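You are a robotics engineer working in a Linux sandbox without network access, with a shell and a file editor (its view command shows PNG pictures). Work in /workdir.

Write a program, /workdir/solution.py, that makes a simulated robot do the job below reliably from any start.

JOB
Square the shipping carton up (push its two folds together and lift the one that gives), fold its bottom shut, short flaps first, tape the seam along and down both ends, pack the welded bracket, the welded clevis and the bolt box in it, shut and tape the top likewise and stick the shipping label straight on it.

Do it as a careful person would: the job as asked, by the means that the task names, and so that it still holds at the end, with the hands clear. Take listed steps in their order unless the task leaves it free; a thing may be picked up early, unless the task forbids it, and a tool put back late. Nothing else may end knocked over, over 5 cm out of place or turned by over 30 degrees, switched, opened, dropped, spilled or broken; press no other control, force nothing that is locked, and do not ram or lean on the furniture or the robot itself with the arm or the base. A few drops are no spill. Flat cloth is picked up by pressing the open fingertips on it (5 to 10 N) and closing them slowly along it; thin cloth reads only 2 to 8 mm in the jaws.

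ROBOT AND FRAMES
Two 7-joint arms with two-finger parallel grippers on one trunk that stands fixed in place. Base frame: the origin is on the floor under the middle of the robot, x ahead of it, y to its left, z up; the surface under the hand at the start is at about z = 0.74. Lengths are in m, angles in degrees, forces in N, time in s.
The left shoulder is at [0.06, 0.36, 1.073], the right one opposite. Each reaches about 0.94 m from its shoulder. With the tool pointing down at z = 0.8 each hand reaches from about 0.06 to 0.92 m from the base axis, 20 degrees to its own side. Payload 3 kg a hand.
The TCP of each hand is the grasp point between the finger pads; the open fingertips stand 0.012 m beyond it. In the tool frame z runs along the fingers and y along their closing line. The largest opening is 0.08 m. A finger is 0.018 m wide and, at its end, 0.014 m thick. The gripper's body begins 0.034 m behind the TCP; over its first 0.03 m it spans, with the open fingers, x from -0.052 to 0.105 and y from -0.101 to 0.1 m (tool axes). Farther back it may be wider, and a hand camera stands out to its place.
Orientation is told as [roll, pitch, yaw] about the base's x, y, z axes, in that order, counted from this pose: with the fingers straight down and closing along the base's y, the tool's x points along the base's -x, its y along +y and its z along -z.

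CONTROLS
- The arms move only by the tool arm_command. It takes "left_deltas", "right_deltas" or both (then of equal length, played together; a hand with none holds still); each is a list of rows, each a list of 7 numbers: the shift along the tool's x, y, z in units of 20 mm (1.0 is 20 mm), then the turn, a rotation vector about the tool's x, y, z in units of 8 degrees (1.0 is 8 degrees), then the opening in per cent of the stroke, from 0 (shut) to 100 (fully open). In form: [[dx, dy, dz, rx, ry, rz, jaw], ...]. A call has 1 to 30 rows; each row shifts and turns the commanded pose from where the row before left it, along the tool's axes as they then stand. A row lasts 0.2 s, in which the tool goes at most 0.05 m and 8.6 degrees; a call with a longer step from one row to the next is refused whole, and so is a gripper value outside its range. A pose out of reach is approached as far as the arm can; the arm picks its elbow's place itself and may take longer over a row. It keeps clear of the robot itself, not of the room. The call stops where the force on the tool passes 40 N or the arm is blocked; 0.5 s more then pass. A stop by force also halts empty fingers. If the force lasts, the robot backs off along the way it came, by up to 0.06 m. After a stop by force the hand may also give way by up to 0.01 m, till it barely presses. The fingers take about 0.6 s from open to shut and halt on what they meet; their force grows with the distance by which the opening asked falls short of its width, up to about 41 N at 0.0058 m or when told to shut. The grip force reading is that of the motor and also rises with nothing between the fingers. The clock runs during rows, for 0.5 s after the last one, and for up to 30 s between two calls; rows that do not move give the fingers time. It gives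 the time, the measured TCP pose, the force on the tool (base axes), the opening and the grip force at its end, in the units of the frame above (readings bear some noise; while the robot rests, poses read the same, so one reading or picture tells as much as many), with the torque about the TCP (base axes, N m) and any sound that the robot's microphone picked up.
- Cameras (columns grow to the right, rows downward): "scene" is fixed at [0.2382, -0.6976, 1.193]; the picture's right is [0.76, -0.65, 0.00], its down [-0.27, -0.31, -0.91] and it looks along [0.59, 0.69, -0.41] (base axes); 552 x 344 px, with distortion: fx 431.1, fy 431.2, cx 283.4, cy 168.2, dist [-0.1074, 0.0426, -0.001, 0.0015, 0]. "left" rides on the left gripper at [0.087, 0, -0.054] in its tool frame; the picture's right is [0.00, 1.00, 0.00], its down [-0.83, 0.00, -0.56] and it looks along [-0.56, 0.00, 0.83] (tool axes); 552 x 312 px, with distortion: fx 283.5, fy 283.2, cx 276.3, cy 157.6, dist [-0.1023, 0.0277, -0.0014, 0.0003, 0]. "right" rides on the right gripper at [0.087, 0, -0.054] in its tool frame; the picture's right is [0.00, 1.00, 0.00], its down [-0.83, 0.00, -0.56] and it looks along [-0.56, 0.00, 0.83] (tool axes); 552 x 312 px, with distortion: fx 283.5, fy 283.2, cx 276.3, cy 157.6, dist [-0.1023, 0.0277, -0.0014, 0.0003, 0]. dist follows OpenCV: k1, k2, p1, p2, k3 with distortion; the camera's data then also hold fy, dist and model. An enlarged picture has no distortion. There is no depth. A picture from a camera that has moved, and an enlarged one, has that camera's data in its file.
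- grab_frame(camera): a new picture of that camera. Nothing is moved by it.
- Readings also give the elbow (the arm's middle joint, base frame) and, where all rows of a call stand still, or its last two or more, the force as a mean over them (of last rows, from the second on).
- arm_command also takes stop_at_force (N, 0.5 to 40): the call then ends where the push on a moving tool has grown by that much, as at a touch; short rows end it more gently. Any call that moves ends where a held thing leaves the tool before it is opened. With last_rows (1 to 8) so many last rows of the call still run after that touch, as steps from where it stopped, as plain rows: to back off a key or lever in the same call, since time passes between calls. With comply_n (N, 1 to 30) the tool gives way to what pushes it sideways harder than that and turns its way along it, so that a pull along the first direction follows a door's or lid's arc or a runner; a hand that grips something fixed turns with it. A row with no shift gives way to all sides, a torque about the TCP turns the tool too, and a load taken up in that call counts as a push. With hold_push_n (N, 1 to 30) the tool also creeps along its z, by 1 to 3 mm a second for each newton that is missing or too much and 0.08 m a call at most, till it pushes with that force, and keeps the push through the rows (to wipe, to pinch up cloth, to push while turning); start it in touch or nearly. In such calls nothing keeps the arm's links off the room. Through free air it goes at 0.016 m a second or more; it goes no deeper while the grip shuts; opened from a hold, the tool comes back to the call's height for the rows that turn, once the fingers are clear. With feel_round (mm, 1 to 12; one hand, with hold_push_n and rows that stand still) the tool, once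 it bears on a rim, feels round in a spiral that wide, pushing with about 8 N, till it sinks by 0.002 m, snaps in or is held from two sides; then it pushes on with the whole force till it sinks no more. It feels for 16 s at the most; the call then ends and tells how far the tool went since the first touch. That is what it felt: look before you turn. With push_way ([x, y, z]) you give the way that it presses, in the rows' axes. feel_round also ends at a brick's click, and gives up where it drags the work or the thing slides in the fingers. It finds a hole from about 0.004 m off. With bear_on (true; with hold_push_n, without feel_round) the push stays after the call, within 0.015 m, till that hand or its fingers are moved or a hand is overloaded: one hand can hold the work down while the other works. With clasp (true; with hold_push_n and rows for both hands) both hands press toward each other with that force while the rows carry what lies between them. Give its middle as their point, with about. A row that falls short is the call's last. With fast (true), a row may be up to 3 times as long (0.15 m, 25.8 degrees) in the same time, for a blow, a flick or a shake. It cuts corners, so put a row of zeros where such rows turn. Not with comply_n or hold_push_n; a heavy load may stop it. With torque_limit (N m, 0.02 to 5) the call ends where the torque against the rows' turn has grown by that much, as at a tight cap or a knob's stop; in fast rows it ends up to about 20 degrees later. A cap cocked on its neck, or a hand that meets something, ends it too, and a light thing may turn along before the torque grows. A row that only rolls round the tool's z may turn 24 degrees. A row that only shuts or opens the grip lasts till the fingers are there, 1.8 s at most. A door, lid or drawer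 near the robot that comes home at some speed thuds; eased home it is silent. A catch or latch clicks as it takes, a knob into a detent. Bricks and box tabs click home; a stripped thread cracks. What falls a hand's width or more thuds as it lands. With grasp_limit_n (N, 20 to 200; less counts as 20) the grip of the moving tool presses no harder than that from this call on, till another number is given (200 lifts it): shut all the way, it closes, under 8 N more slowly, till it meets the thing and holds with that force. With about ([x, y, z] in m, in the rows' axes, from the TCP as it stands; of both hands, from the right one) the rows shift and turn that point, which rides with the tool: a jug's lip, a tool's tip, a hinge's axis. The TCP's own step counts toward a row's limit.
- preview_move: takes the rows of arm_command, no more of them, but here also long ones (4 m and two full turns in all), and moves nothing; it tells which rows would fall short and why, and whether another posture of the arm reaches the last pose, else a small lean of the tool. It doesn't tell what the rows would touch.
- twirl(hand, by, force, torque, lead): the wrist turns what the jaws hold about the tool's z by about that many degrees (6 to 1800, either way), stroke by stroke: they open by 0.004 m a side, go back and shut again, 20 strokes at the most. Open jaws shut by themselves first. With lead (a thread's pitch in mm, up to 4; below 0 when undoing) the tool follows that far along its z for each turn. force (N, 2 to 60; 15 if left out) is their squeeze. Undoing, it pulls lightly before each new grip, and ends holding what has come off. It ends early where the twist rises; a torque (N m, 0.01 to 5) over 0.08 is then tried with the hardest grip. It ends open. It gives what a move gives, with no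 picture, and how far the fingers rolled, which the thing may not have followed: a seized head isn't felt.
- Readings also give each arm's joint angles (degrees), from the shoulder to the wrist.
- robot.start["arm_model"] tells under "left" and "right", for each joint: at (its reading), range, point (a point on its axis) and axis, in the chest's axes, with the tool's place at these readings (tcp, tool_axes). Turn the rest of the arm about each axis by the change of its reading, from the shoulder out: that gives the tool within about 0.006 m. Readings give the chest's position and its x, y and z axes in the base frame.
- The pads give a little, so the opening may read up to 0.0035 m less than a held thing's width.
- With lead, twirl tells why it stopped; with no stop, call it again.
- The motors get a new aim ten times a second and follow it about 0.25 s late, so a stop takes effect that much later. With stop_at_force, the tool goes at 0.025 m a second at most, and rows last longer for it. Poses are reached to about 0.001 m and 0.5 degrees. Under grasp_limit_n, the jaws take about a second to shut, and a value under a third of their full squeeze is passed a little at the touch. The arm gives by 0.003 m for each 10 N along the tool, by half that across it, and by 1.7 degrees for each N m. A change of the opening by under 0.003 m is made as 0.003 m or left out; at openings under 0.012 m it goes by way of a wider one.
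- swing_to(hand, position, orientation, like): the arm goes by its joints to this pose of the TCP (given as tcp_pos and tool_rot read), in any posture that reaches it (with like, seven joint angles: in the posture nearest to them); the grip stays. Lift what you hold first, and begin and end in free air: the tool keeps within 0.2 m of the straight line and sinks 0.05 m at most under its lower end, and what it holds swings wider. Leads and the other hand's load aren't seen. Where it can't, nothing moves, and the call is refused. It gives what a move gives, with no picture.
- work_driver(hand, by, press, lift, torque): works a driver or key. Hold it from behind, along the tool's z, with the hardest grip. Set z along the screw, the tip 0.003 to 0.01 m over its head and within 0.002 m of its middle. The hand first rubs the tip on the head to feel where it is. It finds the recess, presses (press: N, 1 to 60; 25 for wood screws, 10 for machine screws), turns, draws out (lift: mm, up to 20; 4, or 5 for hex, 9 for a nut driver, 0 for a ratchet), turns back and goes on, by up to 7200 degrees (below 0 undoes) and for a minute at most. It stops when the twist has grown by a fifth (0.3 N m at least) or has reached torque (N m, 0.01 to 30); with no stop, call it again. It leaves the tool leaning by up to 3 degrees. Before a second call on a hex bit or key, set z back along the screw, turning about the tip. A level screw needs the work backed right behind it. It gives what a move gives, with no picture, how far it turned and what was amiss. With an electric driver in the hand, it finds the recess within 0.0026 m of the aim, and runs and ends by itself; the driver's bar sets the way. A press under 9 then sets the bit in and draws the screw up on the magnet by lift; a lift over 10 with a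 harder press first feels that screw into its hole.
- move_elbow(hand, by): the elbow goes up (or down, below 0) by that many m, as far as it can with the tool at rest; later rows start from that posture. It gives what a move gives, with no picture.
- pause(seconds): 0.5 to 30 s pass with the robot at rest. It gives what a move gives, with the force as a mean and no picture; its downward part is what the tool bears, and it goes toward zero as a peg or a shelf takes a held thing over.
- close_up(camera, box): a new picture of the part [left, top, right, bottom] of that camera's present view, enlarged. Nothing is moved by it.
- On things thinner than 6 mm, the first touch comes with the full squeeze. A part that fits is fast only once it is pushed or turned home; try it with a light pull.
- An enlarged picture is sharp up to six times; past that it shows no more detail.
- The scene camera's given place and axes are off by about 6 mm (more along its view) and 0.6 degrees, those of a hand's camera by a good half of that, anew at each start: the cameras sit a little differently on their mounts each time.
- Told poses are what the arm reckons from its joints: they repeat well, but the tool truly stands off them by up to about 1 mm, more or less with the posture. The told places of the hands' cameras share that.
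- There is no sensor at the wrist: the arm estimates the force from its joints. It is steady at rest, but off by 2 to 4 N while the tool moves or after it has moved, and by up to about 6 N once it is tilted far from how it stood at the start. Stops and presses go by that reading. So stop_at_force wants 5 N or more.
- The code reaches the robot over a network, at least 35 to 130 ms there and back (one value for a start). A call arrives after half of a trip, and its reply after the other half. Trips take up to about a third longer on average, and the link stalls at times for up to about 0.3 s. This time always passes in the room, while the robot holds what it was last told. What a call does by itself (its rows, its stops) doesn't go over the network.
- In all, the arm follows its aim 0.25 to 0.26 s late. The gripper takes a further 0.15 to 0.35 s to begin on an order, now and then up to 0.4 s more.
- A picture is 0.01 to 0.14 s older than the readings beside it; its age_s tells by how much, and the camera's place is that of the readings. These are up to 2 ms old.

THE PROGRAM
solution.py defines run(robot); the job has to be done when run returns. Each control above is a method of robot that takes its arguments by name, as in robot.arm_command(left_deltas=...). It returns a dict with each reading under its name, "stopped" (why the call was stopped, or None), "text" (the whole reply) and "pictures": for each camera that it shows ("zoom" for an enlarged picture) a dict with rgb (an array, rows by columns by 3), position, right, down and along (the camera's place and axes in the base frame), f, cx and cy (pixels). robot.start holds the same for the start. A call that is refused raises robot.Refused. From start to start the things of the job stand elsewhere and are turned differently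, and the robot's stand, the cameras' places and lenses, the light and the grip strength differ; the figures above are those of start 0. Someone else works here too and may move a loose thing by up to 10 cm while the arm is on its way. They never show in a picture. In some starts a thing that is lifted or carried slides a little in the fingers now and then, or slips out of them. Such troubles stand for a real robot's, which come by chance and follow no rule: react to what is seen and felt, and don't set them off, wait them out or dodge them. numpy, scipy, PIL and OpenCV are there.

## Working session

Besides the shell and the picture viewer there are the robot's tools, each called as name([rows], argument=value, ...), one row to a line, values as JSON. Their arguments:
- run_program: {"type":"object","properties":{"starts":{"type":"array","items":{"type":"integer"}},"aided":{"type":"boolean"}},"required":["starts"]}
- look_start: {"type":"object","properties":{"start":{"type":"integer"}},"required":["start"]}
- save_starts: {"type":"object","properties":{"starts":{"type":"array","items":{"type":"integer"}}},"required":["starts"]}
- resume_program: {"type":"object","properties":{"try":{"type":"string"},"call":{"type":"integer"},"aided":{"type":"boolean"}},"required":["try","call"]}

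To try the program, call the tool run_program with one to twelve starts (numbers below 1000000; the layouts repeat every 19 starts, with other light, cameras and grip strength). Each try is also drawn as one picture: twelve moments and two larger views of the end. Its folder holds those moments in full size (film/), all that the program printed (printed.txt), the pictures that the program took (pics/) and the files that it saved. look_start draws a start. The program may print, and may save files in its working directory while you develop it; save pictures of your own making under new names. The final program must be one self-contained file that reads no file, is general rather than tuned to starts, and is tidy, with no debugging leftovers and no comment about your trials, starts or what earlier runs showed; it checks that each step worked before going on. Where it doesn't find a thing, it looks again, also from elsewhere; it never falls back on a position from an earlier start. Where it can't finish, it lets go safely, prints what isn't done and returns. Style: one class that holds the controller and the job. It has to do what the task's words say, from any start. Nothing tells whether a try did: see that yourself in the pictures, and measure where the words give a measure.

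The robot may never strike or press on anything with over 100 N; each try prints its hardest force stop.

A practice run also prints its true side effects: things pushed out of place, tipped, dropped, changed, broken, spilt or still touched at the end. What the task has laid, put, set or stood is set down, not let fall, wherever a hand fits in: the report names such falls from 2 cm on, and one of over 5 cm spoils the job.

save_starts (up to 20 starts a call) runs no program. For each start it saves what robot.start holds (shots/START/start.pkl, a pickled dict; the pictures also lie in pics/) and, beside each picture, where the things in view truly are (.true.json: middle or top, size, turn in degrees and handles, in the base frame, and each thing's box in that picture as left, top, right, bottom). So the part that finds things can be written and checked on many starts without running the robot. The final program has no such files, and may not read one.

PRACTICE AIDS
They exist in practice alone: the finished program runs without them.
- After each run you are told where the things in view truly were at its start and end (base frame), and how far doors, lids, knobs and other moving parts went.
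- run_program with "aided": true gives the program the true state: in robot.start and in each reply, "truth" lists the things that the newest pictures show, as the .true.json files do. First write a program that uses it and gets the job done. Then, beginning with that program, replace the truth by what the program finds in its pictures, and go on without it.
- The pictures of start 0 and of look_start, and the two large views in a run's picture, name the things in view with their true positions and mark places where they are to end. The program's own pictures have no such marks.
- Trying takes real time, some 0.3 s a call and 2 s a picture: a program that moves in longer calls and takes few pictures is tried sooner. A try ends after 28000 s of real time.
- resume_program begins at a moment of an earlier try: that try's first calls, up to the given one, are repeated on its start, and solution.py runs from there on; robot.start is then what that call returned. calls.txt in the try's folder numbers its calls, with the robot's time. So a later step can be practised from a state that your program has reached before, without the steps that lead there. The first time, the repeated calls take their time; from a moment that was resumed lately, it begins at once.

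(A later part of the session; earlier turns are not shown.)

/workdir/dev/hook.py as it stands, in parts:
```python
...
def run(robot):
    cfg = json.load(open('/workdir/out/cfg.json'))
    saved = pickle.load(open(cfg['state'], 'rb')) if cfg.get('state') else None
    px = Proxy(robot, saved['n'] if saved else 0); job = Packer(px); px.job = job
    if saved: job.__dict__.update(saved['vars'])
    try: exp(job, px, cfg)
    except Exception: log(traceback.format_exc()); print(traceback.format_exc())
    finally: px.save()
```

run_program(starts=[57,43,36,31], aided=true)

```text
start 57: the program ran to its end; ended at 207 s after 107 calls; force stops 1, the hardest at 44 N; side effects: dp carton back bottom is still touched; dp carton front bottom is still touched; picture: runs/049_start57/film.png
truly, at the start (base frame, m): shipping carton middle [0.73, -0.075, 0.742], turned -90.0 degrees; welded bracket middle [0.712, 0.127, 0.759], turned -101.0 degrees; shipping carton inside top [0.685, -0.075, 0.818], turned -90.0 degrees; welded clevis middle [0.706, 0.284, 0.759], turned 32.0 degrees; bolt box middle [0.587, 0.106, 0.756], turned 147.0 degrees; shipping label middle [0.82, 0.14, 0.815], turned -90.0 degrees; shipping carton back bottom flap middle [0.641, -0.225, 0.751], turned to 0.0 degrees (shut 90.0, open 0.0); shipping carton front bottom flap middle [0.641, -0.075, 0.742], turned to 0.0 degrees (shut 90.0, open 0.0); shipping carton right bottom flap middle [0.645, -0.26, 0.744], turned to -0.0 degrees (shut 90.0, open 0.0); shipping carton left bottom flap middle [0.645, -0.04, 0.748], turned to 0.0 degrees (shut 90.0, open 0.0); shipping carton back wall middle [0.73, -0.225, 0.751], turned to 178.0 degrees (shut 90.0, open 0.0);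 shipping carton right wall middle [0.73, -0.26, 0.744], turned to 2.0 degrees (shut 90.0, open 0.0); shipping carton left wall middle [0.73, -0.04, 0.748], turned to 2.0 degrees (shut 90.0, open 0.0); shipping carton back top flap middle [0.819, -0.225, 0.751], turned to 0.0 degrees (shut 90.0, open 0.0); shipping carton front top flap middle [0.819, -0.075, 0.742], turned to 0.0 degrees (shut 90.0, open 0.0); shipping carton left top flap middle [0.815, -0.04, 0.748], turned to 0.0 degrees (shut 90.0, open 0.0)
truly, at the end (base frame, m): shipping carton middle [0.635, -0.268, 0.866], turned -10.0 degrees; welded bracket middle [0.578, 0.45, 0.759], turned -160.0 degrees; welded clevis middle [0.706, 0.284, 0.759], turned 32.0 degrees; bolt box middle [0.58, 0.271, 0.756], turned -160.0 degrees; shipping label middle [0.82, 0.14, 0.815], turned -90.0 degrees; shipping carton back bottom flap middle [0.661, -0.12, 0.955], turned to 5.5 degrees (shut 90.0, open 0.0); shipping carton front bottom flap middle [0.635, -0.264, 0.955], turned to 5.5 degrees (shut 90.0, open 0.0); shipping carton back wall middle [0.662, -0.117, 0.866], turned to 90.1 degrees (shut 90.0, open 0.0); shipping carton left bottom flap middle [0.571, -0.178, 0.931], turned to 61.7 degrees (shut 90.0, open 0.0); shipping carton right bottom flap middle [0.725, -0.206, 0.931], turned to 62.2 degrees (shut 90.0, open 0.0); shipping carton left wall middle [0.538, -0.172, 0.866], turned to 89.9 degrees (shut 90.0, open 0.0); shipping carton back top flap middle [0.662, -0.118, 0.778], turned to 1.6 degrees (shut 90.0, open 0.0); shipping carton front top flap middle [0.634, -0.268, 0.778], turned to -0.8 degrees (shut 90.0, open 0.0); shipping carton left top flap middle [0.538, -0.172, 0.782],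 turned to 0.0 degrees (shut 90.0, open 0.0); red tape gun middle [0.744, -0.456, 0.769], turned 10.0 degrees; label feeder middle [0.846, 0.14, 0.777], turned -90.0 degrees
truly, parts that move: shipping carton back bottom flap turns from 90 (shut) to 0 (open) degrees: 0 at the start, -0.8 to 22.6 on the way, 5.5 at the end; shipping carton front bottom flap turns from 90 (shut) to 0 (open) degrees: 0 at the start, -1.9 to 5.6 on the way, 5.5 at the end; shipping carton right bottom flap turns from 90 (shut) to 0 (open) degrees: -0 at the start, -0 to 118.1 on the way, 62.2 at the end; shipping carton left bottom flap turns from 90 (shut) to 0 (open) degrees: 0 at the start, 0 to 117.3 on the way, 61.7 at the end; shipping carton back wall turns from 90 (shut) to 0 (open) degrees: 178 at the start, 45 to 178 on the way, 90.1 at the end; shipping carton right wall turns from 90 (shut) to 0 (open) degrees: 2 at the start, 2 to 135 on the way, 89.9 at the end; shipping carton left wall turns from 90 (shut) to 0 (open) degrees: 2 at the start, 2 to 135 on the way, 89.9 at the end; shipping carton back top flap turns from 90 (shut) to 0 (open) degrees: 0 at the start, -0.8 to 2.3 on the way, 1.6 at the end
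Traceback (most recent call last):
  File "solution.py", line 1148, in run
    try: exp(job, px, cfg)
         ~~~^^^^^^^^^^^^^^
  File "solution.py", line 1175, in exp
    steps[i][1]()
    ~~~~~~~~~~~^^
  File "solution.py", line 887, in fold_bottom
    self.shut_longs(0)
    ~~~~~~~~~~~~~~~^^^
  File "solution.py", line 866, in shut_longs
    self.go("right", *[self.push_long(-1, angle) for angle in np.arange(start, 28.5, 4)])
    ~~~~~~~^^^^^^^^^^^^^^^^^^^^^^^^^^^^^^^^^^^^^^^^^^^^^^^^^^^^^^^^^^^^^^^^^^^^^^^^^^^^^^
  File "solution.py", line 239, in go
    return self.move({side: poses}, **options)
           ~~~~~~~~~^^^^^^^^^^^^^^^^^^^^^^^^^^
  File "solution.py", line 233, in move
    raise RuntimeError(self.state["stopped"] or "a pose is out of reach")
RuntimeError: stopped in row 5 (right hand): the force on the tool passed its limit at 44 N (the readings are from after the stop); the commanded pose is now the measured one

start 43: the program ran to its end; ended at 219 s after 118 calls; force stops 1, the hardest at 47 N; side effects: dp carton back bottom is still touched; dp carton front bottom is still touched; picture: runs/049_start43/film.png
truly, at the start (base frame, m): shipping carton middle [0.713, -0.323, 0.742], turned -73.0 degrees; welded bracket middle [0.687, -0.113, 0.759], turned -3.0 degrees; shipping carton inside top [0.67, -0.336, 0.818], turned -73.0 degrees; welded clevis middle [0.78, 0.083, 0.759], turned 149.0 degrees; bolt box middle [0.718, -0.015, 0.756], turned 123.0 degrees; shipping label middle [0.852, -0.087, 0.815], turned -106.0 degrees; shipping carton left bottom flap middle [0.621, -0.314, 0.748], turned to 0.0 degrees (shut 90.0, open 0.0); shipping carton front bottom flap middle [0.628, -0.349, 0.742], turned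 to 0.0 degrees (shut 90.0, open 0.0); shipping carton left wall middle [0.702, -0.289, 0.748], turned to 2.0 degrees (shut 90.0, open 0.0); shipping carton back bottom flap middle [0.672, -0.492, 0.751], turned to 0.0 degrees (shut 90.0, open 0.0); label feeder middle [0.877, -0.094, 0.777], turned -106.0 degrees; shipping carton right bottom flap middle [0.686, -0.525, 0.744], turned to -0.0 degrees (shut 90.0, open 0.0); shipping carton left top flap middle [0.784, -0.264, 0.748], turned to 0.0 degrees (shut 90.0, open 0.0); shipping carton back wall middle [0.757, -0.466, 0.751], turned to 178.0 degrees (shut 90.0, open 0.0)
truly, at the end (base frame, m): shipping carton middle [0.626, -0.357, 0.866], turned -11.0 degrees; welded bracket middle [0.574, 0.121, 0.759], turned 20.0 degrees; shipping carton inside top [0.64, -0.282, 0.911], turned -11.0 degrees; welded clevis middle [0.78, 0.083, 0.759], turned 149.0 degrees; bolt box middle [0.573, 0.24, 0.756], turned -160.0 degrees; shipping label middle [0.852, -0.087, 0.815], turned -106.0 degrees; shipping carton back bottom flap middle [0.654, -0.21, 0.955], turned to 5.5 degrees (shut 90.0, open 0.0); shipping carton front bottom flap middle [0.627, -0.353, 0.955], turned to 5.5 degrees (shut 90.0, open 0.0); shipping carton back wall middle [0.655, -0.206, 0.866], turned to 90.1 degrees (shut 90.0, open 0.0); shipping carton right bottom flap middle [0.717, -0.296, 0.931], turned to 62.0 degrees (shut 90.0, open 0.0); shipping carton left bottom flap middle [0.564, -0.267, 0.931], turned to 61.7 degrees (shut 90.0, open 0.0); shipping carton left wall middle [0.531, -0.261, 0.866], turned to 89.9 degrees (shut 90.0, open 0.0); shipping carton back top flap middle [0.655, -0.207, 0.778], turned to 1.4 degrees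 (shut 90.0, open 0.0); shipping carton front top flap middle [0.626, -0.358, 0.778], turned to -1.2 degrees (shut 90.0, open 0.0); shipping carton left top flap middle [0.53, -0.261, 0.782], turned to -0.6 degrees (shut 90.0, open 0.0); label feeder middle [0.877, -0.094, 0.777], turned -106.0 degrees
truly, parts that move: shipping carton left bottom flap turns from 90 (shut) to 0 (open) degrees: 0 at the start, 0 to 108.2 on the way, 61.7 at the end; shipping carton front bottom flap turns from 90 (shut) to 0 (open) degrees: 0 at the start, -1.5 to 5.5 on the way, 5.5 at the end; shipping carton left wall turns from 90 (shut) to 0 (open) degrees: 2 at the start, 2 to 135 on the way, 89.9 at the end; shipping carton back bottom flap turns from 90 (shut) to 0 (open) degrees: 0 at the start, -2.1 to 23.4 on the way, 5.5 at the end; shipping carton right bottom flap turns from 90 (shut) to 0 (open) degrees: -0 at the start, -0 to 115.6 on the way, 62 at the end; shipping carton left top flap turns from 90 (shut) to 0 (open) degrees: 0 at the start, -0.9 to 0 on the way, -0.6 at the end; shipping carton back wall turns from 90 (shut) to 0 (open) degrees: 178 at the start, 45 to 178 on the way, 90.1 at the end; shipping carton front top flap turns from 90 (shut) to 0 (open) degrees: 0 at the start, -1.5 to 0.8 on the way, -1.2 at the end
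Traceback (most recent call last):
  File "solution.py", line 1148, in run
    try: exp(job, px, cfg)
         ~~~^^^^^^^^^^^^^^
  File "solution.py", line 1175, in exp
    steps[i][1]()
    ~~~~~~~~~~~^^
  File "solution.py", line 887, in fold_bottom
    self.shut_longs(0)
    ~~~~~~~~~~~~~~~^^^
  File "solution.py", line 866, in shut_longs
    self.go("right", *[self.push_long(-1, angle) for angle in np.arange(start, 28.5, 4)])
    ~~~~~~~^^^^^^^^^^^^^^^^^^^^^^^^^^^^^^^^^^^^^^^^^^^^^^^^^^^^^^^^^^^^^^^^^^^^^^^^^^^^^^
  File "solution.py", line 239, in go
    return self.move({side: poses}, **options)
           ~~~~~~~~~^^^^^^^^^^^^^^^^^^^^^^^^^^
  File "solution.py", line 233, in move
    raise RuntimeError(self.state["stopped"] or "a pose is out of reach")
RuntimeError: stopped in row 6 (right hand): the force on the tool passed its limit at 47 N (the readings are from after the stop); the commanded pose is now the measured one

start 36: the program ran to its end; ended at 232 s after 122 calls; force stops 1, the hardest at 43 N; side effects: dp carton back bottom is still touched; dp carton front bottom is still touched; picture: runs/049_start36/film.png
truly, at the start (base frame, m): shipping carton middle [0.669, -0.227, 0.742], turned -54.0 degrees; welded bracket middle [0.828, 0.159, 0.759], turned 144.0 degrees; shipping carton inside top [0.633, -0.253, 0.818], turned -54.0 degrees; welded clevis middle [0.702, 0.04, 0.759], turned 2.0 degrees; bolt box middle [0.612, -0.038, 0.756], turned 111.0 degrees; shipping label middle [0.87, -0.042, 0.815], turned -87.0 degrees; shipping carton left bottom flap middle [0.58, -0.248, 0.748], turned to 0.0 degrees (shut 90.0, open 0.0); shipping carton front bottom flap middle [0.597, -0.279, 0.742], turned to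 0.0 degrees (shut 90.0, open 0.0); shipping carton left wall middle [0.649, -0.199, 0.748], turned to 2.0 degrees (shut 90.0, open 0.0); shipping carton back bottom flap middle [0.685, -0.401, 0.751], turned to 0.0 degrees (shut 90.0, open 0.0); shipping carton right bottom flap middle [0.709, -0.427, 0.744], turned to -0.0 degrees (shut 90.0, open 0.0); shipping carton left top flap middle [0.717, -0.149, 0.748], turned to 0.0 degrees (shut 90.0, open 0.0); shipping carton back wall middle [0.757, -0.349, 0.751], turned to 178.0 degrees (shut 90.0, open 0.0); shipping carton front top flap middle [0.741, -0.175, 0.742], turned to 0.0 degrees (shut 90.0, open 0.0); shipping carton back top flap middle [0.829, -0.297, 0.751], turned to 0.0 degrees (shut 90.0, open 0.0)
truly, at the end (base frame, m): shipping carton middle [0.628, -0.351, 0.866], turned -10.0 degrees; shipping carton inside top [0.641, -0.275, 0.911], turned -10.0 degrees; welded clevis middle [0.579, 0.192, 0.759], turned 20.0 degrees; bolt box middle [0.679, 0.252, 0.756], turned -160.0 degrees; shipping label middle [0.87, -0.042, 0.815], turned -87.0 degrees; shipping carton back bottom flap middle [0.656, -0.204, 0.955], turned to 7.4 degrees (shut 90.0, open 0.0); shipping carton front bottom flap middle [0.628, -0.35, 0.955], turned to 0.9 degrees (shut 90.0, open 0.0); shipping carton back wall middle [0.657, -0.2, 0.867], turned to 90.9 degrees (shut 90.0, open 0.0); shipping carton right bottom flap middle [0.716, -0.288, 0.923], turned to 75.4 degrees (shut 90.0, open 0.0); shipping carton left bottom flap middle [0.565, -0.262, 0.931], turned to 62.9 degrees (shut 90.0, open 0.0); shipping carton left wall middle [0.532, -0.256, 0.866], turned to 89.1 degrees (shut 90.0, open 0.0); shipping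 carton back top flap middle [0.657, -0.199, 0.778], turned to -0.2 degrees (shut 90.0, open 0.0); shipping carton front top flap middle [0.628, -0.35, 0.778], turned to 1.1 degrees (shut 90.0, open 0.0); shipping carton right top flap middle [0.752, -0.295, 0.782], turned to -0.0 degrees (shut 90.0, open 0.0); shipping carton left top flap middle [0.532, -0.256, 0.782], turned to 0.0 degrees (shut 90.0, open 0.0); label feeder middle [0.896, -0.04, 0.777], turned -87.0 degrees
truly, parts that move: shipping carton left bottom flap turns from 90 (shut) to 0 (open) degrees: 0 at the start, 0 to 114.3 on the way, 62.9 at the end; shipping carton front bottom flap turns from 90 (shut) to 0 (open) degrees: 0 at the start, -1.5 to 0.9 on the way, 0.9 at the end; shipping carton left wall turns from 90 (shut) to 0 (open) degrees: 2 at the start, 2 to 135 on the way, 89.1 at the end; shipping carton back bottom flap turns from 90 (shut) to 0 (open) degrees: 0 at the start, -1.5 to 24.1 on the way, 7.4 at the end; shipping carton right bottom flap turns from 90 (shut) to 0 (open) degrees: -0 at the start, -0 to 118.2 on the way, 75.4 at the end; shipping carton left top flap turns from 90 (shut) to 0 (open) degrees: 0 at the start, 0 to 0 on the way, 0 at the end; shipping carton back wall turns from 90 (shut) to 0 (open) degrees: 178 at the start, 45 to 178 on the way, 90.9 at the end; shipping carton front top flap turns from 90 (shut) to 0 (open) degrees: 0 at the start, 0 to 2.1 on the way, 1.1 at the end
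Traceback (most recent call last):
  File "solution.py", line 1148, in run
    try: exp(job, px, cfg)
         ~~~^^^^^^^^^^^^^^
  File "solution.py", line 1175, in exp
    steps[i][1]()
    ~~~~~~~~~~~^^
  File "solution.py", line 887, in fold_bottom
    self.shut_longs(0)
    ~~~~~~~~~~~~~~~^^^
  File "solution.py", line 865, in shut_longs
    self.go("right", raised(self.push_long(-1, start, 0.03), 0.1), self.push_long(-1, start, 0.008), step=0.025)
    ~~~~~~~^^^^^^^^^^^^^^^^^^^^^^^^^^^^^^^^^^^^^^^^^^^^^^^^^^^^^^^^^^^^^^^^^^^^^^^^^^^^^^^^^^^^^^^^^^^^^^^^^^^^^
  File "solution.py", line 239, in go
    return self.move({side: poses}, **options)
           ~~~~~~~~~^^^^^^^^^^^^^^^^^^^^^^^^^^
  File "solution.py", line 233, in move
    raise RuntimeError(self.state["stopped"] or "a pose is out of reach")
RuntimeError: stopped in row 12 (right hand): the force on the tool passed its limit at 43 N (the readings are from after the stop); the commanded pose is now the measured one

start 31: the program ran to its end; ended at 28 s after 24 calls; force stops 0; side effects: none; picture: runs/049_start31/film.png
truly, at the start (base frame, m): shipping carton middle [0.78, -0.225, 0.742], turned -90.0 degrees; welded bracket middle [0.704, -0.079, 0.759], turned -180.0 degrees; shipping carton inside top [0.735, -0.225, 0.818], turned -90.0 degrees; welded clevis middle [0.716, 0.167, 0.759], turned 44.0 degrees; bolt box middle [0.774, 0.029, 0.756], turned -138.0 degrees; shipping label middle [0.87, -0.01, 0.815], turned -90.0 degrees; shipping carton back bottom flap middle [0.691, -0.375, 0.751], turned to 0.0 degrees (shut 90.0, open 0.0); shipping carton right bottom flap middle [0.695, -0.41, 0.744], turned to -0.0 degrees (shut 90.0, open 0.0); shipping carton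 front bottom flap middle [0.691, -0.225, 0.742], turned to 0.0 degrees (shut 90.0, open 0.0); shipping carton back wall middle [0.78, -0.375, 0.751], turned to 178.0 degrees (shut 90.0, open 0.0); shipping carton left bottom flap middle [0.695, -0.19, 0.748], turned to 0.0 degrees (shut 90.0, open 0.0); shipping carton right wall middle [0.78, -0.41, 0.744], turned to 2.0 degrees (shut 90.0, open 0.0); label feeder middle [0.896, -0.01, 0.777], turned -90.0 degrees; shipping carton left wall middle [0.78, -0.19, 0.748], turned to 2.0 degrees (shut 90.0, open 0.0); shipping carton back top flap middle [0.869, -0.375, 0.751], turned to 0.0 degrees (shut 90.0, open 0.0); shipping carton right top flap middle [0.865, -0.41, 0.744], turned to -0.0 degrees (shut 90.0, open 0.0)
truly, at the end (base frame, m): shipping carton middle [0.78, -0.225, 0.742], turned -90.0 degrees; welded bracket middle [0.704, -0.079, 0.759], turned -180.0 degrees; shipping carton inside top [0.735, -0.225, 0.818], turned -90.0 degrees; welded clevis middle [0.716, 0.167, 0.759], turned 44.0 degrees; bolt box middle [0.774, 0.029, 0.756], turned -138.0 degrees; shipping label middle [0.87, -0.01, 0.815], turned -90.0 degrees; label feeder middle [0.896, -0.01, 0.777], turned -90.0 degrees; shipping carton left bottom flap middle [0.695, -0.19, 0.748], turned to 0.0 degrees (shut 90.0, open 0.0); shipping carton left wall middle [0.78, -0.19, 0.748], turned to 2.0 degrees (shut 90.0, open 0.0); red tape gun middle [0.794, -0.606, 0.769], turned 10.0 degrees; shipping carton front bottom flap middle [0.691, -0.225, 0.742], turned to 0.0 degrees (shut 90.0, open 0.0); shipping carton left top flap middle [0.865, -0.19, 0.748], turned to 0.0 degrees (shut 90.0, open 0.0); shipping carton right wall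 middle [0.78, -0.41, 0.744], turned to 2.0 degrees (shut 90.0, open 0.0); shipping carton back wall middle [0.78, -0.375, 0.751], turned to 178.0 degrees (shut 90.0, open 0.0); shipping carton right top flap middle [0.865, -0.41, 0.744], turned to -0.0 degrees (shut 90.0, open 0.0); shipping carton back top flap middle [0.869, -0.375, 0.751], turned to 0.0 degrees (shut 90.0, open 0.0)
truly, parts that move: shipping carton back bottom flap turns from 90 (shut) to 0 (open) degrees: 0 at the start, 0 to 0 on the way, 0 at the end; shipping carton right bottom flap turns from 90 (shut) to 0 (open) degrees: -0 at the start, -0 to -0 on the way, -0 at the end; shipping carton front bottom flap turns from 90 (shut) to 0 (open) degrees: 0 at the start, 0 to 0 on the way, 0 at the end; shipping carton back wall turns from 90 (shut) to 0 (open) degrees: 178 at the start, 178 to 178 on the way, 178 at the end; shipping carton left bottom flap turns from 90 (shut) to 0 (open) degrees: 0 at the start, 0 to 0 on the way, 0 at the end; shipping carton right wall turns from 90 (shut) to 0 (open) degrees: 2 at the start, 2 to 2 on the way, 2 at the end; shipping carton left wall turns from 90 (shut) to 0 (open) degrees: 2 at the start, 2 to 2 on the way, 2 at the end; shipping carton back top flap turns from 90 (shut) to 0 (open) degrees: 0 at the start, 0 to 0 on the way, 0 at the end
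Traceback (most recent call last):
  File "solution.py", line 1148, in run
    try: exp(job, px, cfg)
         ~~~^^^^^^^^^^^^^^
  File "solution.py", line 1175, in exp
    steps[i][1]()
    ~~~~~~~~~~~^^
  File "solution.py", line 809, in square_up
    self.lay_out()
    ~~~~~~~~~~~~^^
  File "solution.py", line 738, in lay_out
    self.clear_parts(max(goal[1] + 0.36, self.work_spot()[1] + 0.28))
    ~~~~~~~~~~~~~~~~^^^^^^^^^^^^^^^^^^^^^^^^^^^^^^^^^^^^^^^^^^^^^^^^^
  File "solution.py", line 705, in clear_parts
    self.repeat(lambda: self.relay(name, least_y), lambda: self.find(name, "left")[1] > least_y - 0.02)
    ~~~~~~~~~~~^^^^^^^^^^^^^^^^^^^^^^^^^^^^^^^^^^^^^^^^^^^^^^^^^^^^^^^^^^^^^^^^^^^^^^^^^^^^^^^^^^^^^^^^
  File "solution.py", line 720, in repeat
    raise RuntimeError(reason)
RuntimeError: no hand can move the bolt box
```

```bash
cd /workdir; sed -i 's/log(traceback.format_exc()); print(traceback.format_exc())/log(traceback.format_exc()); print(traceback.format_exc().strip().split("\\n")[-1][:100])/' dev/hook.py; wc -l src/*; grep -v "pic[0-9]" runs/049_start57/log.txt | cut -c1-250 | grep -v "^  File\|^    [a-z~]" | sed 's/ q[-0-9,]*//g'
```

```text
  185 src/a_geometry.py
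  128 src/b_motion.py
  197 src/c_vision.py
   97 src/d_find.py
   99 src/e_parts.py
  402 src/f_job.py
 1108 total
==== step 0 look round after call 0 {} 0.5 0.62
#1 2 look/travel L 626,120,1086 F1,-1,0 w80.0 R 625,-400,1087 F0,-1,-0 w80.0
#4 8 look/travel L 732,120,1016 F0,-0,1 w80.0 R 769,-332,1010 F2,-2,-1 w80.0
  >> spot gun [ 0.7445 -0.4557 10.7135] match 0.99 truth ([0.744, -0.456, 0.769], 10.0, 0)
  >> spot feeder [0.82   0.1405 0.1393] match 0.77 truth ([0.846, 0.14, 0.777], -90.0, 0)
  >> spot bracket [ 0.7117  0.127  79.3561] match 0.98 truth ([0.712, 0.127, 0.759], -101.0, 0)
  >> spot clevis [ 0.7058  0.2845 32.0792] match 1.00 truth ([0.706, 0.284, 0.759], 32.0, 0)
  >> spot bolt box [  0.587    0.1062 146.5998] match 0.86 truth ([0.587, 0.106, 0.756], 147.0, 0)
==== step 1 square the carton up after call 6 {'carton': [0.73, -0.15, -89.908, 1.996], 'gun': [0.744, -0.456, 10.713], 'feeder': [0.82, 0.14, 0.139], 'bracket': [0.712, 0.127, 79.356], 'clevis': [0.706, 0.284, 32.079], 'bolt box': [0.587, 0.106, 146
#7 15 rest/travel R 500,-420,1070 F1,-0,-1 w80.0
#8 21 pick/travel L 712,128,894 F-1,-1,1 w80.0
  >> spot bracket [ 0.712   0.1269 79.651 ] match 0.81 truth ([0.712, 0.127, 0.759], -101.0, 0)
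#10 22 relay/pick L 712,128,843 F-1,1,1 w32.0
#11 25 relay/pick L 712,127,783 F1,-0,1 w32.0
#12 27 pick/grip L 712,127,783 F1,-0,1 w5.7
#13 28 relay/pick L 712,127,812 F0,-1,-2 w5.7
#14 31 relay/travel L 578,450,798 F0,0,-2 w5.7
#15 32 repeat/relay L 578,450,783 F0,-0,-0 w5.7
#16 34 relay/grip L 578,450,782 F-0,-0,1 w31.8
#17 35 repeat/relay L 578,450,882 F0,0,0 w31.8
#18 38 look/travel L 554,450,929 F0,-0,0 w31.8
  >> spot bracket [ 0.5784  0.4502 20.0672] match 1.00 truth ([0.578, 0.45, 0.759], -160.0, 0)
#20 42 pick/travel L 586,106,887 F-1,-0,0 w79.5
  >> spot bolt box [  0.5866   0.1061 146.6372] match 1.00 truth ([0.587, 0.106, 0.756], 147.0, 0)
#22 43 relay/pick L 586,107,837 F0,-0,1 w70.5
#23 46 relay/pick L 587,107,778 F1,-1,1 w70.5
#24 48 pick/grip L 586,107,777 F1,-1,1 w44.5
#25 49 relay/pick L 586,107,807 F0,-1,-0 w44.5
#26 52 relay/travel L 578,270,792 F0,-0,0 w44.5
#27 54 repeat/relay L 579,270,777 F0,0,3 w44.5
#28 55 relay/grip L 579,270,776 F0,1,1 w70.5
#29 56 repeat/relay L 578,270,876 F0,-0,-0 w70.5
#30 59 look/travel L 554,270,930 F0,-0,1 w70.5
  >> spot bolt box [ 0.5801  0.2699 20.0462] match 1.00 truth ([0.58, 0.271, 0.756], -160.0, 0)
#32 64 look/travel L 730,122,1015 F-0,-0,0 w70.5 R 767,-331,1009 F1,-0,1 w80.0
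  >> find_lying () [  0.7302  -0.1504 -89.8317   2.1807]  match 1.00
     truth [0.73, -0.075, 0.742] -90.0 0 {'right wall': 2.0, 'right top': -0.0, 'back wall': 178.0, 'back top': 0.0, 'right bottom': -0.0, 'back bottom': 0.0, 'left wall': 2.0, 'left top': 0.0}
#35 68 rest/travel L 499,421,1069 F1,0,0 w70.5
#36 72 lay_out/travel R 731,-151,779 F0,-0,1 w80.0
#37 74 square_up/lay_out R 731,-150,765 F-4,-2,12 w80.0
#38 79 square_up/lay_out R 609,-150,765 F6,-1,13 w80.0
#39 80 square_up/lay_out R 605,-151,808 F1,-1,-0 w80.0
#40 85 look/travel L 730,121,1015 F0,-1,-0 w70.5 R 766,-332,1009 F1,-2,0 w80.0
  >> find_lying () [  0.6091  -0.1502 -89.0731   2.5228]  match 0.95
     truth [0.608, -0.074, 0.742] -90.0 0 {'right top': -0.0, 'back top': 0.0, 'left top': 0.0, 'right wall': 2.0, 'back wall': 178.0, 'left wall': 2.0, 'front top': 0.0, 'right bottom': -0.0}
#43 89 open_tube/travel L 605,51,804 F-1,0,0 w47.5 R 612,-353,810 F1,-0,-1 w48.0
#44 92 repeat/open_tube L 606,51,754 F-1,-0,0 w47.5 R 612,-353,761 F0,-1,1 w48.0
#45 92 repeat/open_tube L 606,44,754 F0,2,1 w47.5 R 612,-346,761 F0,-3,-0 w48.0
#46 94 repeat/open_tube L 607,43,754 F-0,17,4 w47.5 R 612,-346,767 F0,-18,-0 w48.0
#47 95 repeat/open_tube L 607,43,754 F-2,23,5 w47.5 R 612,-345,779 F0,-24,1 w48.0
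#48 97 repeat/open_tube L 608,43,754 F0,21,4 w47.5 R 612,-342,792 F0,-23,2 w48.0
#49 98 repeat/open_tube L 607,43,754 F1,19,3 w47.5 R 612,-338,805 F-0,-21,5 w48.0
#50 100 repeat/open_tube L 607,44,753 F-0,15,3 w47.5 R 612,-331,822 F-1,-15,4 w48.0
#51 101 repeat/open_tube L 607,44,753 F1,13,2 w47.5 R 612,-322,837 F0,-14,4 w48.0
#52 102 repeat/open_tube L 607,44,753 F0,12,2 w47.5 R 612,-311,853 F0,-13,6 w48.0
#53 104 repeat/open_tube L 607,44,753 F-1,11,3 w47.5 R 611,-297,866 F-1,-12,7 w48.0
#54 105 repeat/open_tube L 607,44,753 F1,9,1 w47.5 R 611,-283,877 F-0,-8,7 w48.0
#55 107 repeat/open_tube L 606,52,755 F1,4,1 w47.5 R 611,-267,884 F-1,-8,3 w48.0
#56 108 repeat/open_tube L 607,60,757 F-0,4,6 w47.5 R 610,-251,892 F-2,-13,11 w48.0
#57 109 repeat/open_tube L 606,69,756 F0,4,5 w47.5 R 610,-234,898 F-3,-10,11 w48.0
#58 111 repeat/open_tube L 606,77,756 F-1,6,5 w47.5 R 610,-215,903 F-3,-8,13 w48.3
#59 112 repeat/open_tube L 606,85,756 F-1,4,4 w47.5 R 610,-198,905 F-1,-7,14 w48.3
#60 114 repeat/open_tube L 604,99,753 F0,-1,1 w47.5 R 610,-178,904 F-0,-3,14 w48.3
#61 115 repeat/open_tube L 604,129,765 F-1,-1,0 w47.5 R 609,-162,902 F-0,0,13 w48.0
#62 117 repeat/open_tube L 604,170,802 F-0,-0,-0 w47.5 R 609,-142,897 F-1,1,13 w48.0
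#63 118 repeat/open_tube L 603,217,872 F-0,-2,-0 w47.5 R 608,-120,888 F0,3,9 w48.0
#64 120 repeat/open_tube L 603,233,873 F-0,-1,1 w47.5 R 607,-100,870 F2,-0,4 w48.0
#65 121 repeat/open_tube L 602,248,874 F-0,-2,0 w47.5 R 609,-88,863 F-2,-9,18 w48.0
#66 122 repeat/open_tube L 604,166,796 F-1,-1,1 w47.5 R 608,-146,895 F1,0,3 w48.0
#67 124 repeat/open_tube L 605,89,753 F1,1,0 w47.5 R 609,-184,904 F0,0,6 w48.0
#68 126 repeat/open_tube R 609,-189,931 F0,-0,-1 w48.0
#69 129 look/travel L 609,122,1014 F0,-0,1 w47.5 R 645,-331,1010 F2,-0,-1 w48.0
  >> find_lying () [  0.6072  -0.0956 -88.8892  80.6722]  match 0.99
     truth [0.607, -0.083, 0.742] -89.0 0 {'left wall': 80.6, 'right wall': 80.6, 'right top': -0.0, 'left top': 0.0, 'left bottom': 0.0, 'back wall': 99.4, 'right bottom': -0.0, 'back top': 0.0, 'back bottom': 0.0}
#72 134 stand_up/travel L 603,64,886 F-2,2,-1 w55.5 R 608,-255,887 F-0,0,-0 w56.0
#73 135 square_up/stand_up L 603,49,826 F-1,2,-1 w55.5 R 608,-239,827 F2,-0,0 w56.0
#74 137 square_up/stand_up L 605,32,826 F-2,12,-2 w55.5 R 607,-224,827 F0,-12,-1 w55.8
#75 140 square_up/stand_up L 615,-51,915 F-1,12,-1 w55.5 R 612,-308,916 F1,-9,-2 w56.0
#76 143 square_up/stand_up L 617,-51,916 F0,10,-1 w55.5 R 615,-309,917 F0,-13,-2 w56.0
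#77 145 square_up/stand_up L 618,-51,867 F-1,13,4 w55.5 R 615,-308,869 F-1,-12,3 w56.0
#78 147 square_up/stand_up L 615,-31,866 F0,-1,-1 w55.5 R 614,-329,867 F0,0,-1 w56.0
#79 149 square_up/stand_up L 614,-10,1016 F-1,0,-1 w55.5 R 613,-349,1017 F1,-0,-1 w56.0
==== step 2 fold the bottom shut after call 79 {'carton': [0.607, -0.18, -90.0, 90.0], 'gun': [0.744, -0.456, 10.713], 'feeder': [0.82, 0.14, 0.139], 'bracket': [0.578, 0.45, 20.067], 'clevis': [0.706, 0.284, 32.079], 'bolt box': [0.58, 0.27, 20.046]
#80 151 look/travel L 573,5,1133 F0,0,0 w55.5 R 638,-364,1134 F-1,-2,-0 w56.0
  >> find_standing (0, 0) [  0.6064  -0.1802 -89.9855  89.6763] [-1.2588 -0.0204  1.0961  0.7806] match 0.88
     truth [0.53, -0.18, 0.866] -90.0 90 {'right bottom': -0.0, 'left bottom': 0.0, 'front bottom': 0.1, 'back bottom': 0.0, 'left wall': 90.0, 'right wall': 90.0, 'back wall': 90.0, 'left top': 0.0, 'right top': -0.0}
#83 156 crease_both_shorts/travel L 594,0,976 F-0,-1,1 w79.5 R 617,-361,977 F0,-1,1 w80.0
#84 157 fold_bottom/crease_both_shorts L 593,-13,976 F-0,1,1 w79.5 R 616,-348,978 F2,-2,1 w79.8
#85 162 fold_bottom/crease_both_shorts L 583,-81,903 F1,-1,6 w79.5 R 627,-279,902 F0,-0,5 w80.0
#86 165 fold_bottom/crease_both_shorts L 593,-54,958 F1,-2,0 w79.5 R 617,-306,959 F1,-1,-0 w80.0
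#87 166 fold_bottom/crease_both_shorts L 593,-54,1038 F0,-1,-0 w79.5 R 617,-306,1039 F1,-1,-1 w80.0
#88 169 look/travel L 573,5,1133 F-0,-2,1 w79.5 R 637,-365,1134 F-0,-2,-1 w80.0
  >> find_standing (58, 0) [  0.6066  -0.1798 -89.7846  87.9433] [59.7876 -0.556  57.3988 -1.0109] match 0.94
     truth [0.53, -0.178, 0.866] -90.0 90 {'left bottom': 59.8, 'right bottom': 60.1, 'front bottom': -1.5, 'back bottom': -0.5, 'left wall': 88.1, 'right wall': 88.1, 'back wall': 91.9, 'left top': 0.0, 'right top': -0.0}
#91 173 rest/travel L 498,421,1069 F-0,-0,1 w79.5
#92 176 turn_carton/travel R 528,-181,1023 F-0,-1,0 w32.0
#93 177 fold_bottom/turn_carton R 528,-180,972 F1,-1,0 w32.0
#94 178 turn_carton/grip R 528,-180,972 F1,-1,0 w3.2
#95 184 fold_bottom/turn_carton R 634,-257,972 F-1,-0,-0 w3.2
#96 186 turn_carton/grip R 635,-256,972 F-0,-0,-0 w48.0
#97 187 fold_bottom/turn_carton R 635,-256,1042 F1,-1,-2 w48.0
#98 190 look/travel L 616,5,1133 F0,-0,0 w79.5 R 681,-365,1133 F1,1,-0 w48.0
  >> find_standing (58, 0) [ 0.649  -0.1805 -9.9342 87.0217] [57.3076 -0.6561 57.5247 -0.4924] match 0.93
     truth [0.632, -0.255, 0.866] -10.0 90 {'front bottom': -0.1, 'back bottom': -0.5, 'left bottom': 59.7, 'right bottom': 59.9, 'back wall': 93.0, 'left wall': 87.0, 'right wall': 87.0, 'front top': 0.4, 'back top': 0.6}
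#101 194 shut_longs/travel L 670,-58,1083 F0,-0,-1 w79.5 R 641,-221,1047 F1,-1,1 w80.0
#102 195 fold_bottom/shut_longs L 666,-78,983 F0,0,0 w79.5 R 640,-221,977 F0,0,1 w80.0
#103 198 fold_bottom/shut_longs R 641,-220,911 F1,-2,5 w80.0
#104 200 fold_bottom/shut_longs L 660,-113,973 F1,6,4 w79.5
#105 202 fold_bottom/shut_longs R 640,-221,1039 F2,-1,-0 w80.0
#106 205 fold_bottom/shut_longs R 631,-285,994 F-1,-6,23 w80.0
#107 207 fold_bottom/shut_longs R 634,-277,993 F-0,-2,3 w80.0 !! stopped in row 5 (right hand): the force on the tool passed its limit at 44 N (the readings are from after the stop); the commanded pose is now the measured one
Traceback (most recent call last):
RuntimeError: stopped in row 5 (right hand): the force on the tool passed its limit at 44 N (the readings are from after the stop); the commanded pose is now the measured one
```

```bash
cd /workdir; cat runs/028_start0/log.txt | cut -c1-220; grep -A1 "^[d-f][0-9]" runs/043_start0/log.txt | cut -c1-200; grep "^a[0-7]" -A1 runs/044_start0/log.txt | cut -c1-200; sed -n '/^#101/,/^#107/p' runs/049_start57/log.txt | cut -c1-200; tail -22 runs/049_start31/log.txt | head -3 | cut -c1-200;  grep -B12 -m1 "LET GO" runs/049_start31/log.txt | cut -c1-330
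```

```text
c2 109.7 [-5.0, 0.4, 0.6] [-0.6, 0.2, 2.7]   back bottom flap -1.4; front bottom flap -1.0; left bottom flap 89.3; right bottom flap 89.4; 
       [0.618, -0.236, 0.866] -20.0 90
c3 111.3 [-5.0, 0.3, 0.6] [1.2, 0.7, 5.6]   back bottom flap -1.4; front bottom flap -1.0; left bottom flap 104.2; right bottom flap 105.5; 
       [0.618, -0.236, 0.866] -20.0 90
d015 114.1 [-4.2, 5.2, 5.7] [-1.0, -2.4, 5.7]   back bottom flap 14.1; front bottom flap -1.0; left bottom flap 104.4; right bottom flap 105.9; 
       [0.617, -0.237, 0.866] -20.0 90
d030 115.9 [-3.2, 5.4, 6.7] [-1.0, -3.0, 5.7]   back bottom flap 28.2; front bottom flap -1.0; left bottom flap 104.4; right bottom flap 106.0; 
       [0.617, -0.238, 0.866] -20.0 90
d050 117.7 [-4.9, 8.2, 7.7] [-1.7, -4.1, 4.7]   back bottom flap 37.9; front bottom flap -1.0; left bottom flap 104.8; right bottom flap 105.6; 
       [0.615, -0.246, 0.866] -20.0 90
e0 119.8 [-2.5, 2.5, 8.8] [-0.7, -0.2, 0.1]   back bottom flap 35.1; front bottom flap -1.0; right bottom flap 88.4; left bottom flap 81.8; 
       [0.614, -0.25, 0.866] -20.0 90
e1 123.9 [-3.8, 10.7, 9.0] [-1.1, -9.5, 2.4]   back bottom flap 33.5; front bottom flap 6.4; left bottom flap 81.9; right bottom flap 87.9; 
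       [0.616, -0.249, 0.866] -20.0 90
f0 126.7 [-4.1, 8.1, 6.8] [-2.1, -9.6, 4.4]   back bottom flap 61.7; front bottom flap 53.5; left bottom flap 87.7; right bottom flap 88.2; 
       [0.62, -0.246, 0.866] -21.0 90
f1 129.6 [-3.5, 3.7, 8.1] [-1.4, -1.9, 7.2]   back bottom flap 88.1; front bottom flap 90.0; left bottom flap 89.7; right bottom flap 89.7; 
       [0.619, -0.247, 0.866] -20.0 90
f2 132.1 [-4.7, 1.4, 0.2] [0.7, -0.6, 1.2]   back bottom flap 42.8; front bottom flap 44.2; left bottom flap 86.7; right bottom flap 86.6; 
       [0.62, -0.246, 0.866] -20.0 90
d0 554.0 [-4.1, 0.7, 1.1] [-0.6, -0.8, 0.6]   front top flap -27.4; back top flap -27.2; left top flap 59.7; right top flap 59.6; 
       [0.645, -0.261, 0.792] 176.0 90
--
d1 561.3 [-4.4, 1.7, 0.7] [-1.2, 0.2, 6.0]   back top flap -27.3; front top flap -27.5; left top flap 105.2; right top flap 105.9; 
       [0.645, -0.261, 0.792] 176.0 90
e050 563.4 [-3.8, 3.8, 1.7] [1.3, 0.8, 5.7]   back top flap 4.3; front top flap -27.6; left top flap 105.2; right top flap 106.0; 
       [0.645, -0.261, 0.792] 176.0 90
e078 565.2 [-2.0, 3.7, 4.6] [1.2, 0.8, 5.9]   back top flap 32.1; front top flap -27.7; left top flap 105.2; right top flap 106.0; 
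       [0.645, -0.261, 0.792] 176.0 90
f0 567.2 [-2.5, 3.9, 4.2] [-0.3, 0.2, -0.1]   back top flap 32.0; front top flap -27.7; right top flap 84.4; left top flap 85.2; 
       [0.645, -0.261, 0.792] 176.0 90
f1 569.7 [-4.2, 0.9, 7.6] [-0.2, 0.0, 0.3]   back top flap 80.5; right top flap 89.0; left top flap 89.1; front top flap -27.7; 
       [0.644, -0.277, 0.792] 176.0 90
a0 573.1 [-2.2, 3.6, 2.6] [-2.1, -4.1, 5.5]   back top flap 32.2; front top flap 29.8; right top flap 84.7; left top flap 85.2; 
       [0.645, -0.261, 0.792] 176.0 90
a1 574.9 [-2.4, 3.7, 3.6] [-0.9, -4.7, 2.0]   front top flap 60.9; back top flap 60.5; right top flap 87.9; left top flap 87.9; 
       [0.645, -0.261, 0.792] 176.0 90
a2 576.8 [-3.6, 3.0, 5.8] [-1.6, -3.2, 7.6]   front top flap 90.0; back top flap 88.2; right top flap 89.7; left top flap 89.7; 
       [0.645, -0.261, 0.792] 176.0 90
a3 581.4 [-4.0, 1.0, 3.2] [-0.5, -2.6, 9.2]   front top flap 90.3; back top flap 21.4; right top flap 90.0; left top flap 90.0; 
       [0.645, -0.261, 0.792] 176.0 90
a4 583.8 [-1.0, 2.0, 2.0] [-0.5, -1.9, 9.8]   front top flap 90.3; right top flap 90.0; left top flap 90.0; back top flap 21.4; 
       [0.645, -0.261, 0.792] 176.0 90
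a5 587.2 [0.9, 3.3, 2.9] [-0.7, -2.5, 9.6]   front top flap 90.3; right top flap 90.0; back top flap 87.2; left top flap 90.0; 
       [0.645, -0.261, 0.792] 176.0 90
a6 590.5 [-2.2, 5.1, 9.2] [-0.3, -2.4, 8.6]   right top flap 90.0; front top flap 90.3; back top flap 90.3; left top flap 90.0; 
       [0.645, -0.261, 0.792] 176.0 90
a7 592.7 [-2.1, 5.1, 9.1] [-1.6, -2.2, -0.2]   right top flap 90.0; front top flap 90.3; back top flap 90.3; left top flap 90.0; 
       [0.645, -0.261, 0.792] 176.0 90
#101 194 shut_longs/travel L 670,-58,1083 F0,-0,-1 w79.5 q-13,38,50,89,28,50,-89 R 641,-221,1047 F1,-1,1 w80.0 q22,10,-9,110,2,61,-68
#102 195 fold_bottom/shut_longs L 666,-78,983 F0,0,0 w79.5 q-9,46,48,91,27,42,-95 R 640,-221,977 F0,0,1 w80.0 q22,14,-8,114,3,51,-69
#103 198 fold_bottom/shut_longs R 641,-220,911 F1,-2,5 w80.0 q21,20,-8,117,4,43,-69
#104 200 fold_bottom/shut_longs L 660,-113,973 F1,6,4 w79.5 q-4,49,47,88,26,40,-93
#105 202 fold_bottom/shut_longs R 640,-221,1039 F2,-1,-0 w80.0 q20,10,-7,111,2,59,-68
#106 205 fold_bottom/shut_longs R 631,-285,994 F-1,-6,23 w80.0 q5,12,-10,122,65,64,-126
#107 207 fold_bottom/shut_longs R 634,-277,993 F-0,-2,3 w80.0 q5,12,-10,122,66,63,-126 !! stopped in row 5 (right hand): the force on the tool passed its limit at 44 N (the readings are from after the
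#24 pic6 left
  >> spot bolt box [ 0.7734  0.0293 42.9305] match 0.74 truth ([0.774, 0.029, 0.756], -138.0, 0)
Traceback (most recent call last):
#1 1 look/travel L 626,120,1086 F0,-1,0 w80.1 q14,18,8,90,2,83,22 R 626,-400,1086 F0,1,-0 w80.1 q-3,10,-1,101,-1,81,-4
#2 pic0 left
#3 pic1 right
#4 7 look/travel L 737,19,1018 F0,-0,-1 w80.1 q12,41,20,70,-7,66,-50 R 810,-483,1010 F1,1,-0 w80.1 q-15,43,10,65,-11,71,-114
#5 pic2 left
#6 pic3 right
  >> spot gun [ 0.7929 -0.6048  9.8911] match 0.97 truth ([0.794, -0.606, 0.769], 10.0, 0)
  >> spot feeder [ 0.8697 -0.0098  0.0842] match 0.89 truth ([0.896, -0.01, 0.777], -90.0, 0)
  >> spot bracket [ 0.7031 -0.0785  0.3059] match 0.98 truth ([0.704, -0.079, 0.759], -180.0, 0)
  >> spot clevis [ 0.7157  0.1678 43.9459] match 1.00 truth ([0.716, 0.167, 0.759], 44.0, 0)
  >> spot bolt box [ 0.7734  0.0291 43.5872] match 0.86 truth ([0.774, 0.029, 0.756], -138.0, 0)
==== step 1 square the carton up after call 6 {'carton': [0.779, -0.3, -90.095, 1.987], 'gun': [0.793, -0.605, 9.891], 'feeder': [0.87, -0.01, 0.084], 'bracket': [0.703, -0.078, 0.306], 'clevis': [0.716, 0.168, 43.946], 'bolt box': [0.773, 0.029, 43.587]} 0.5740000000000001 0.35199999999999976
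  !! LET GO  "solution.py", line 714, in repeat
```

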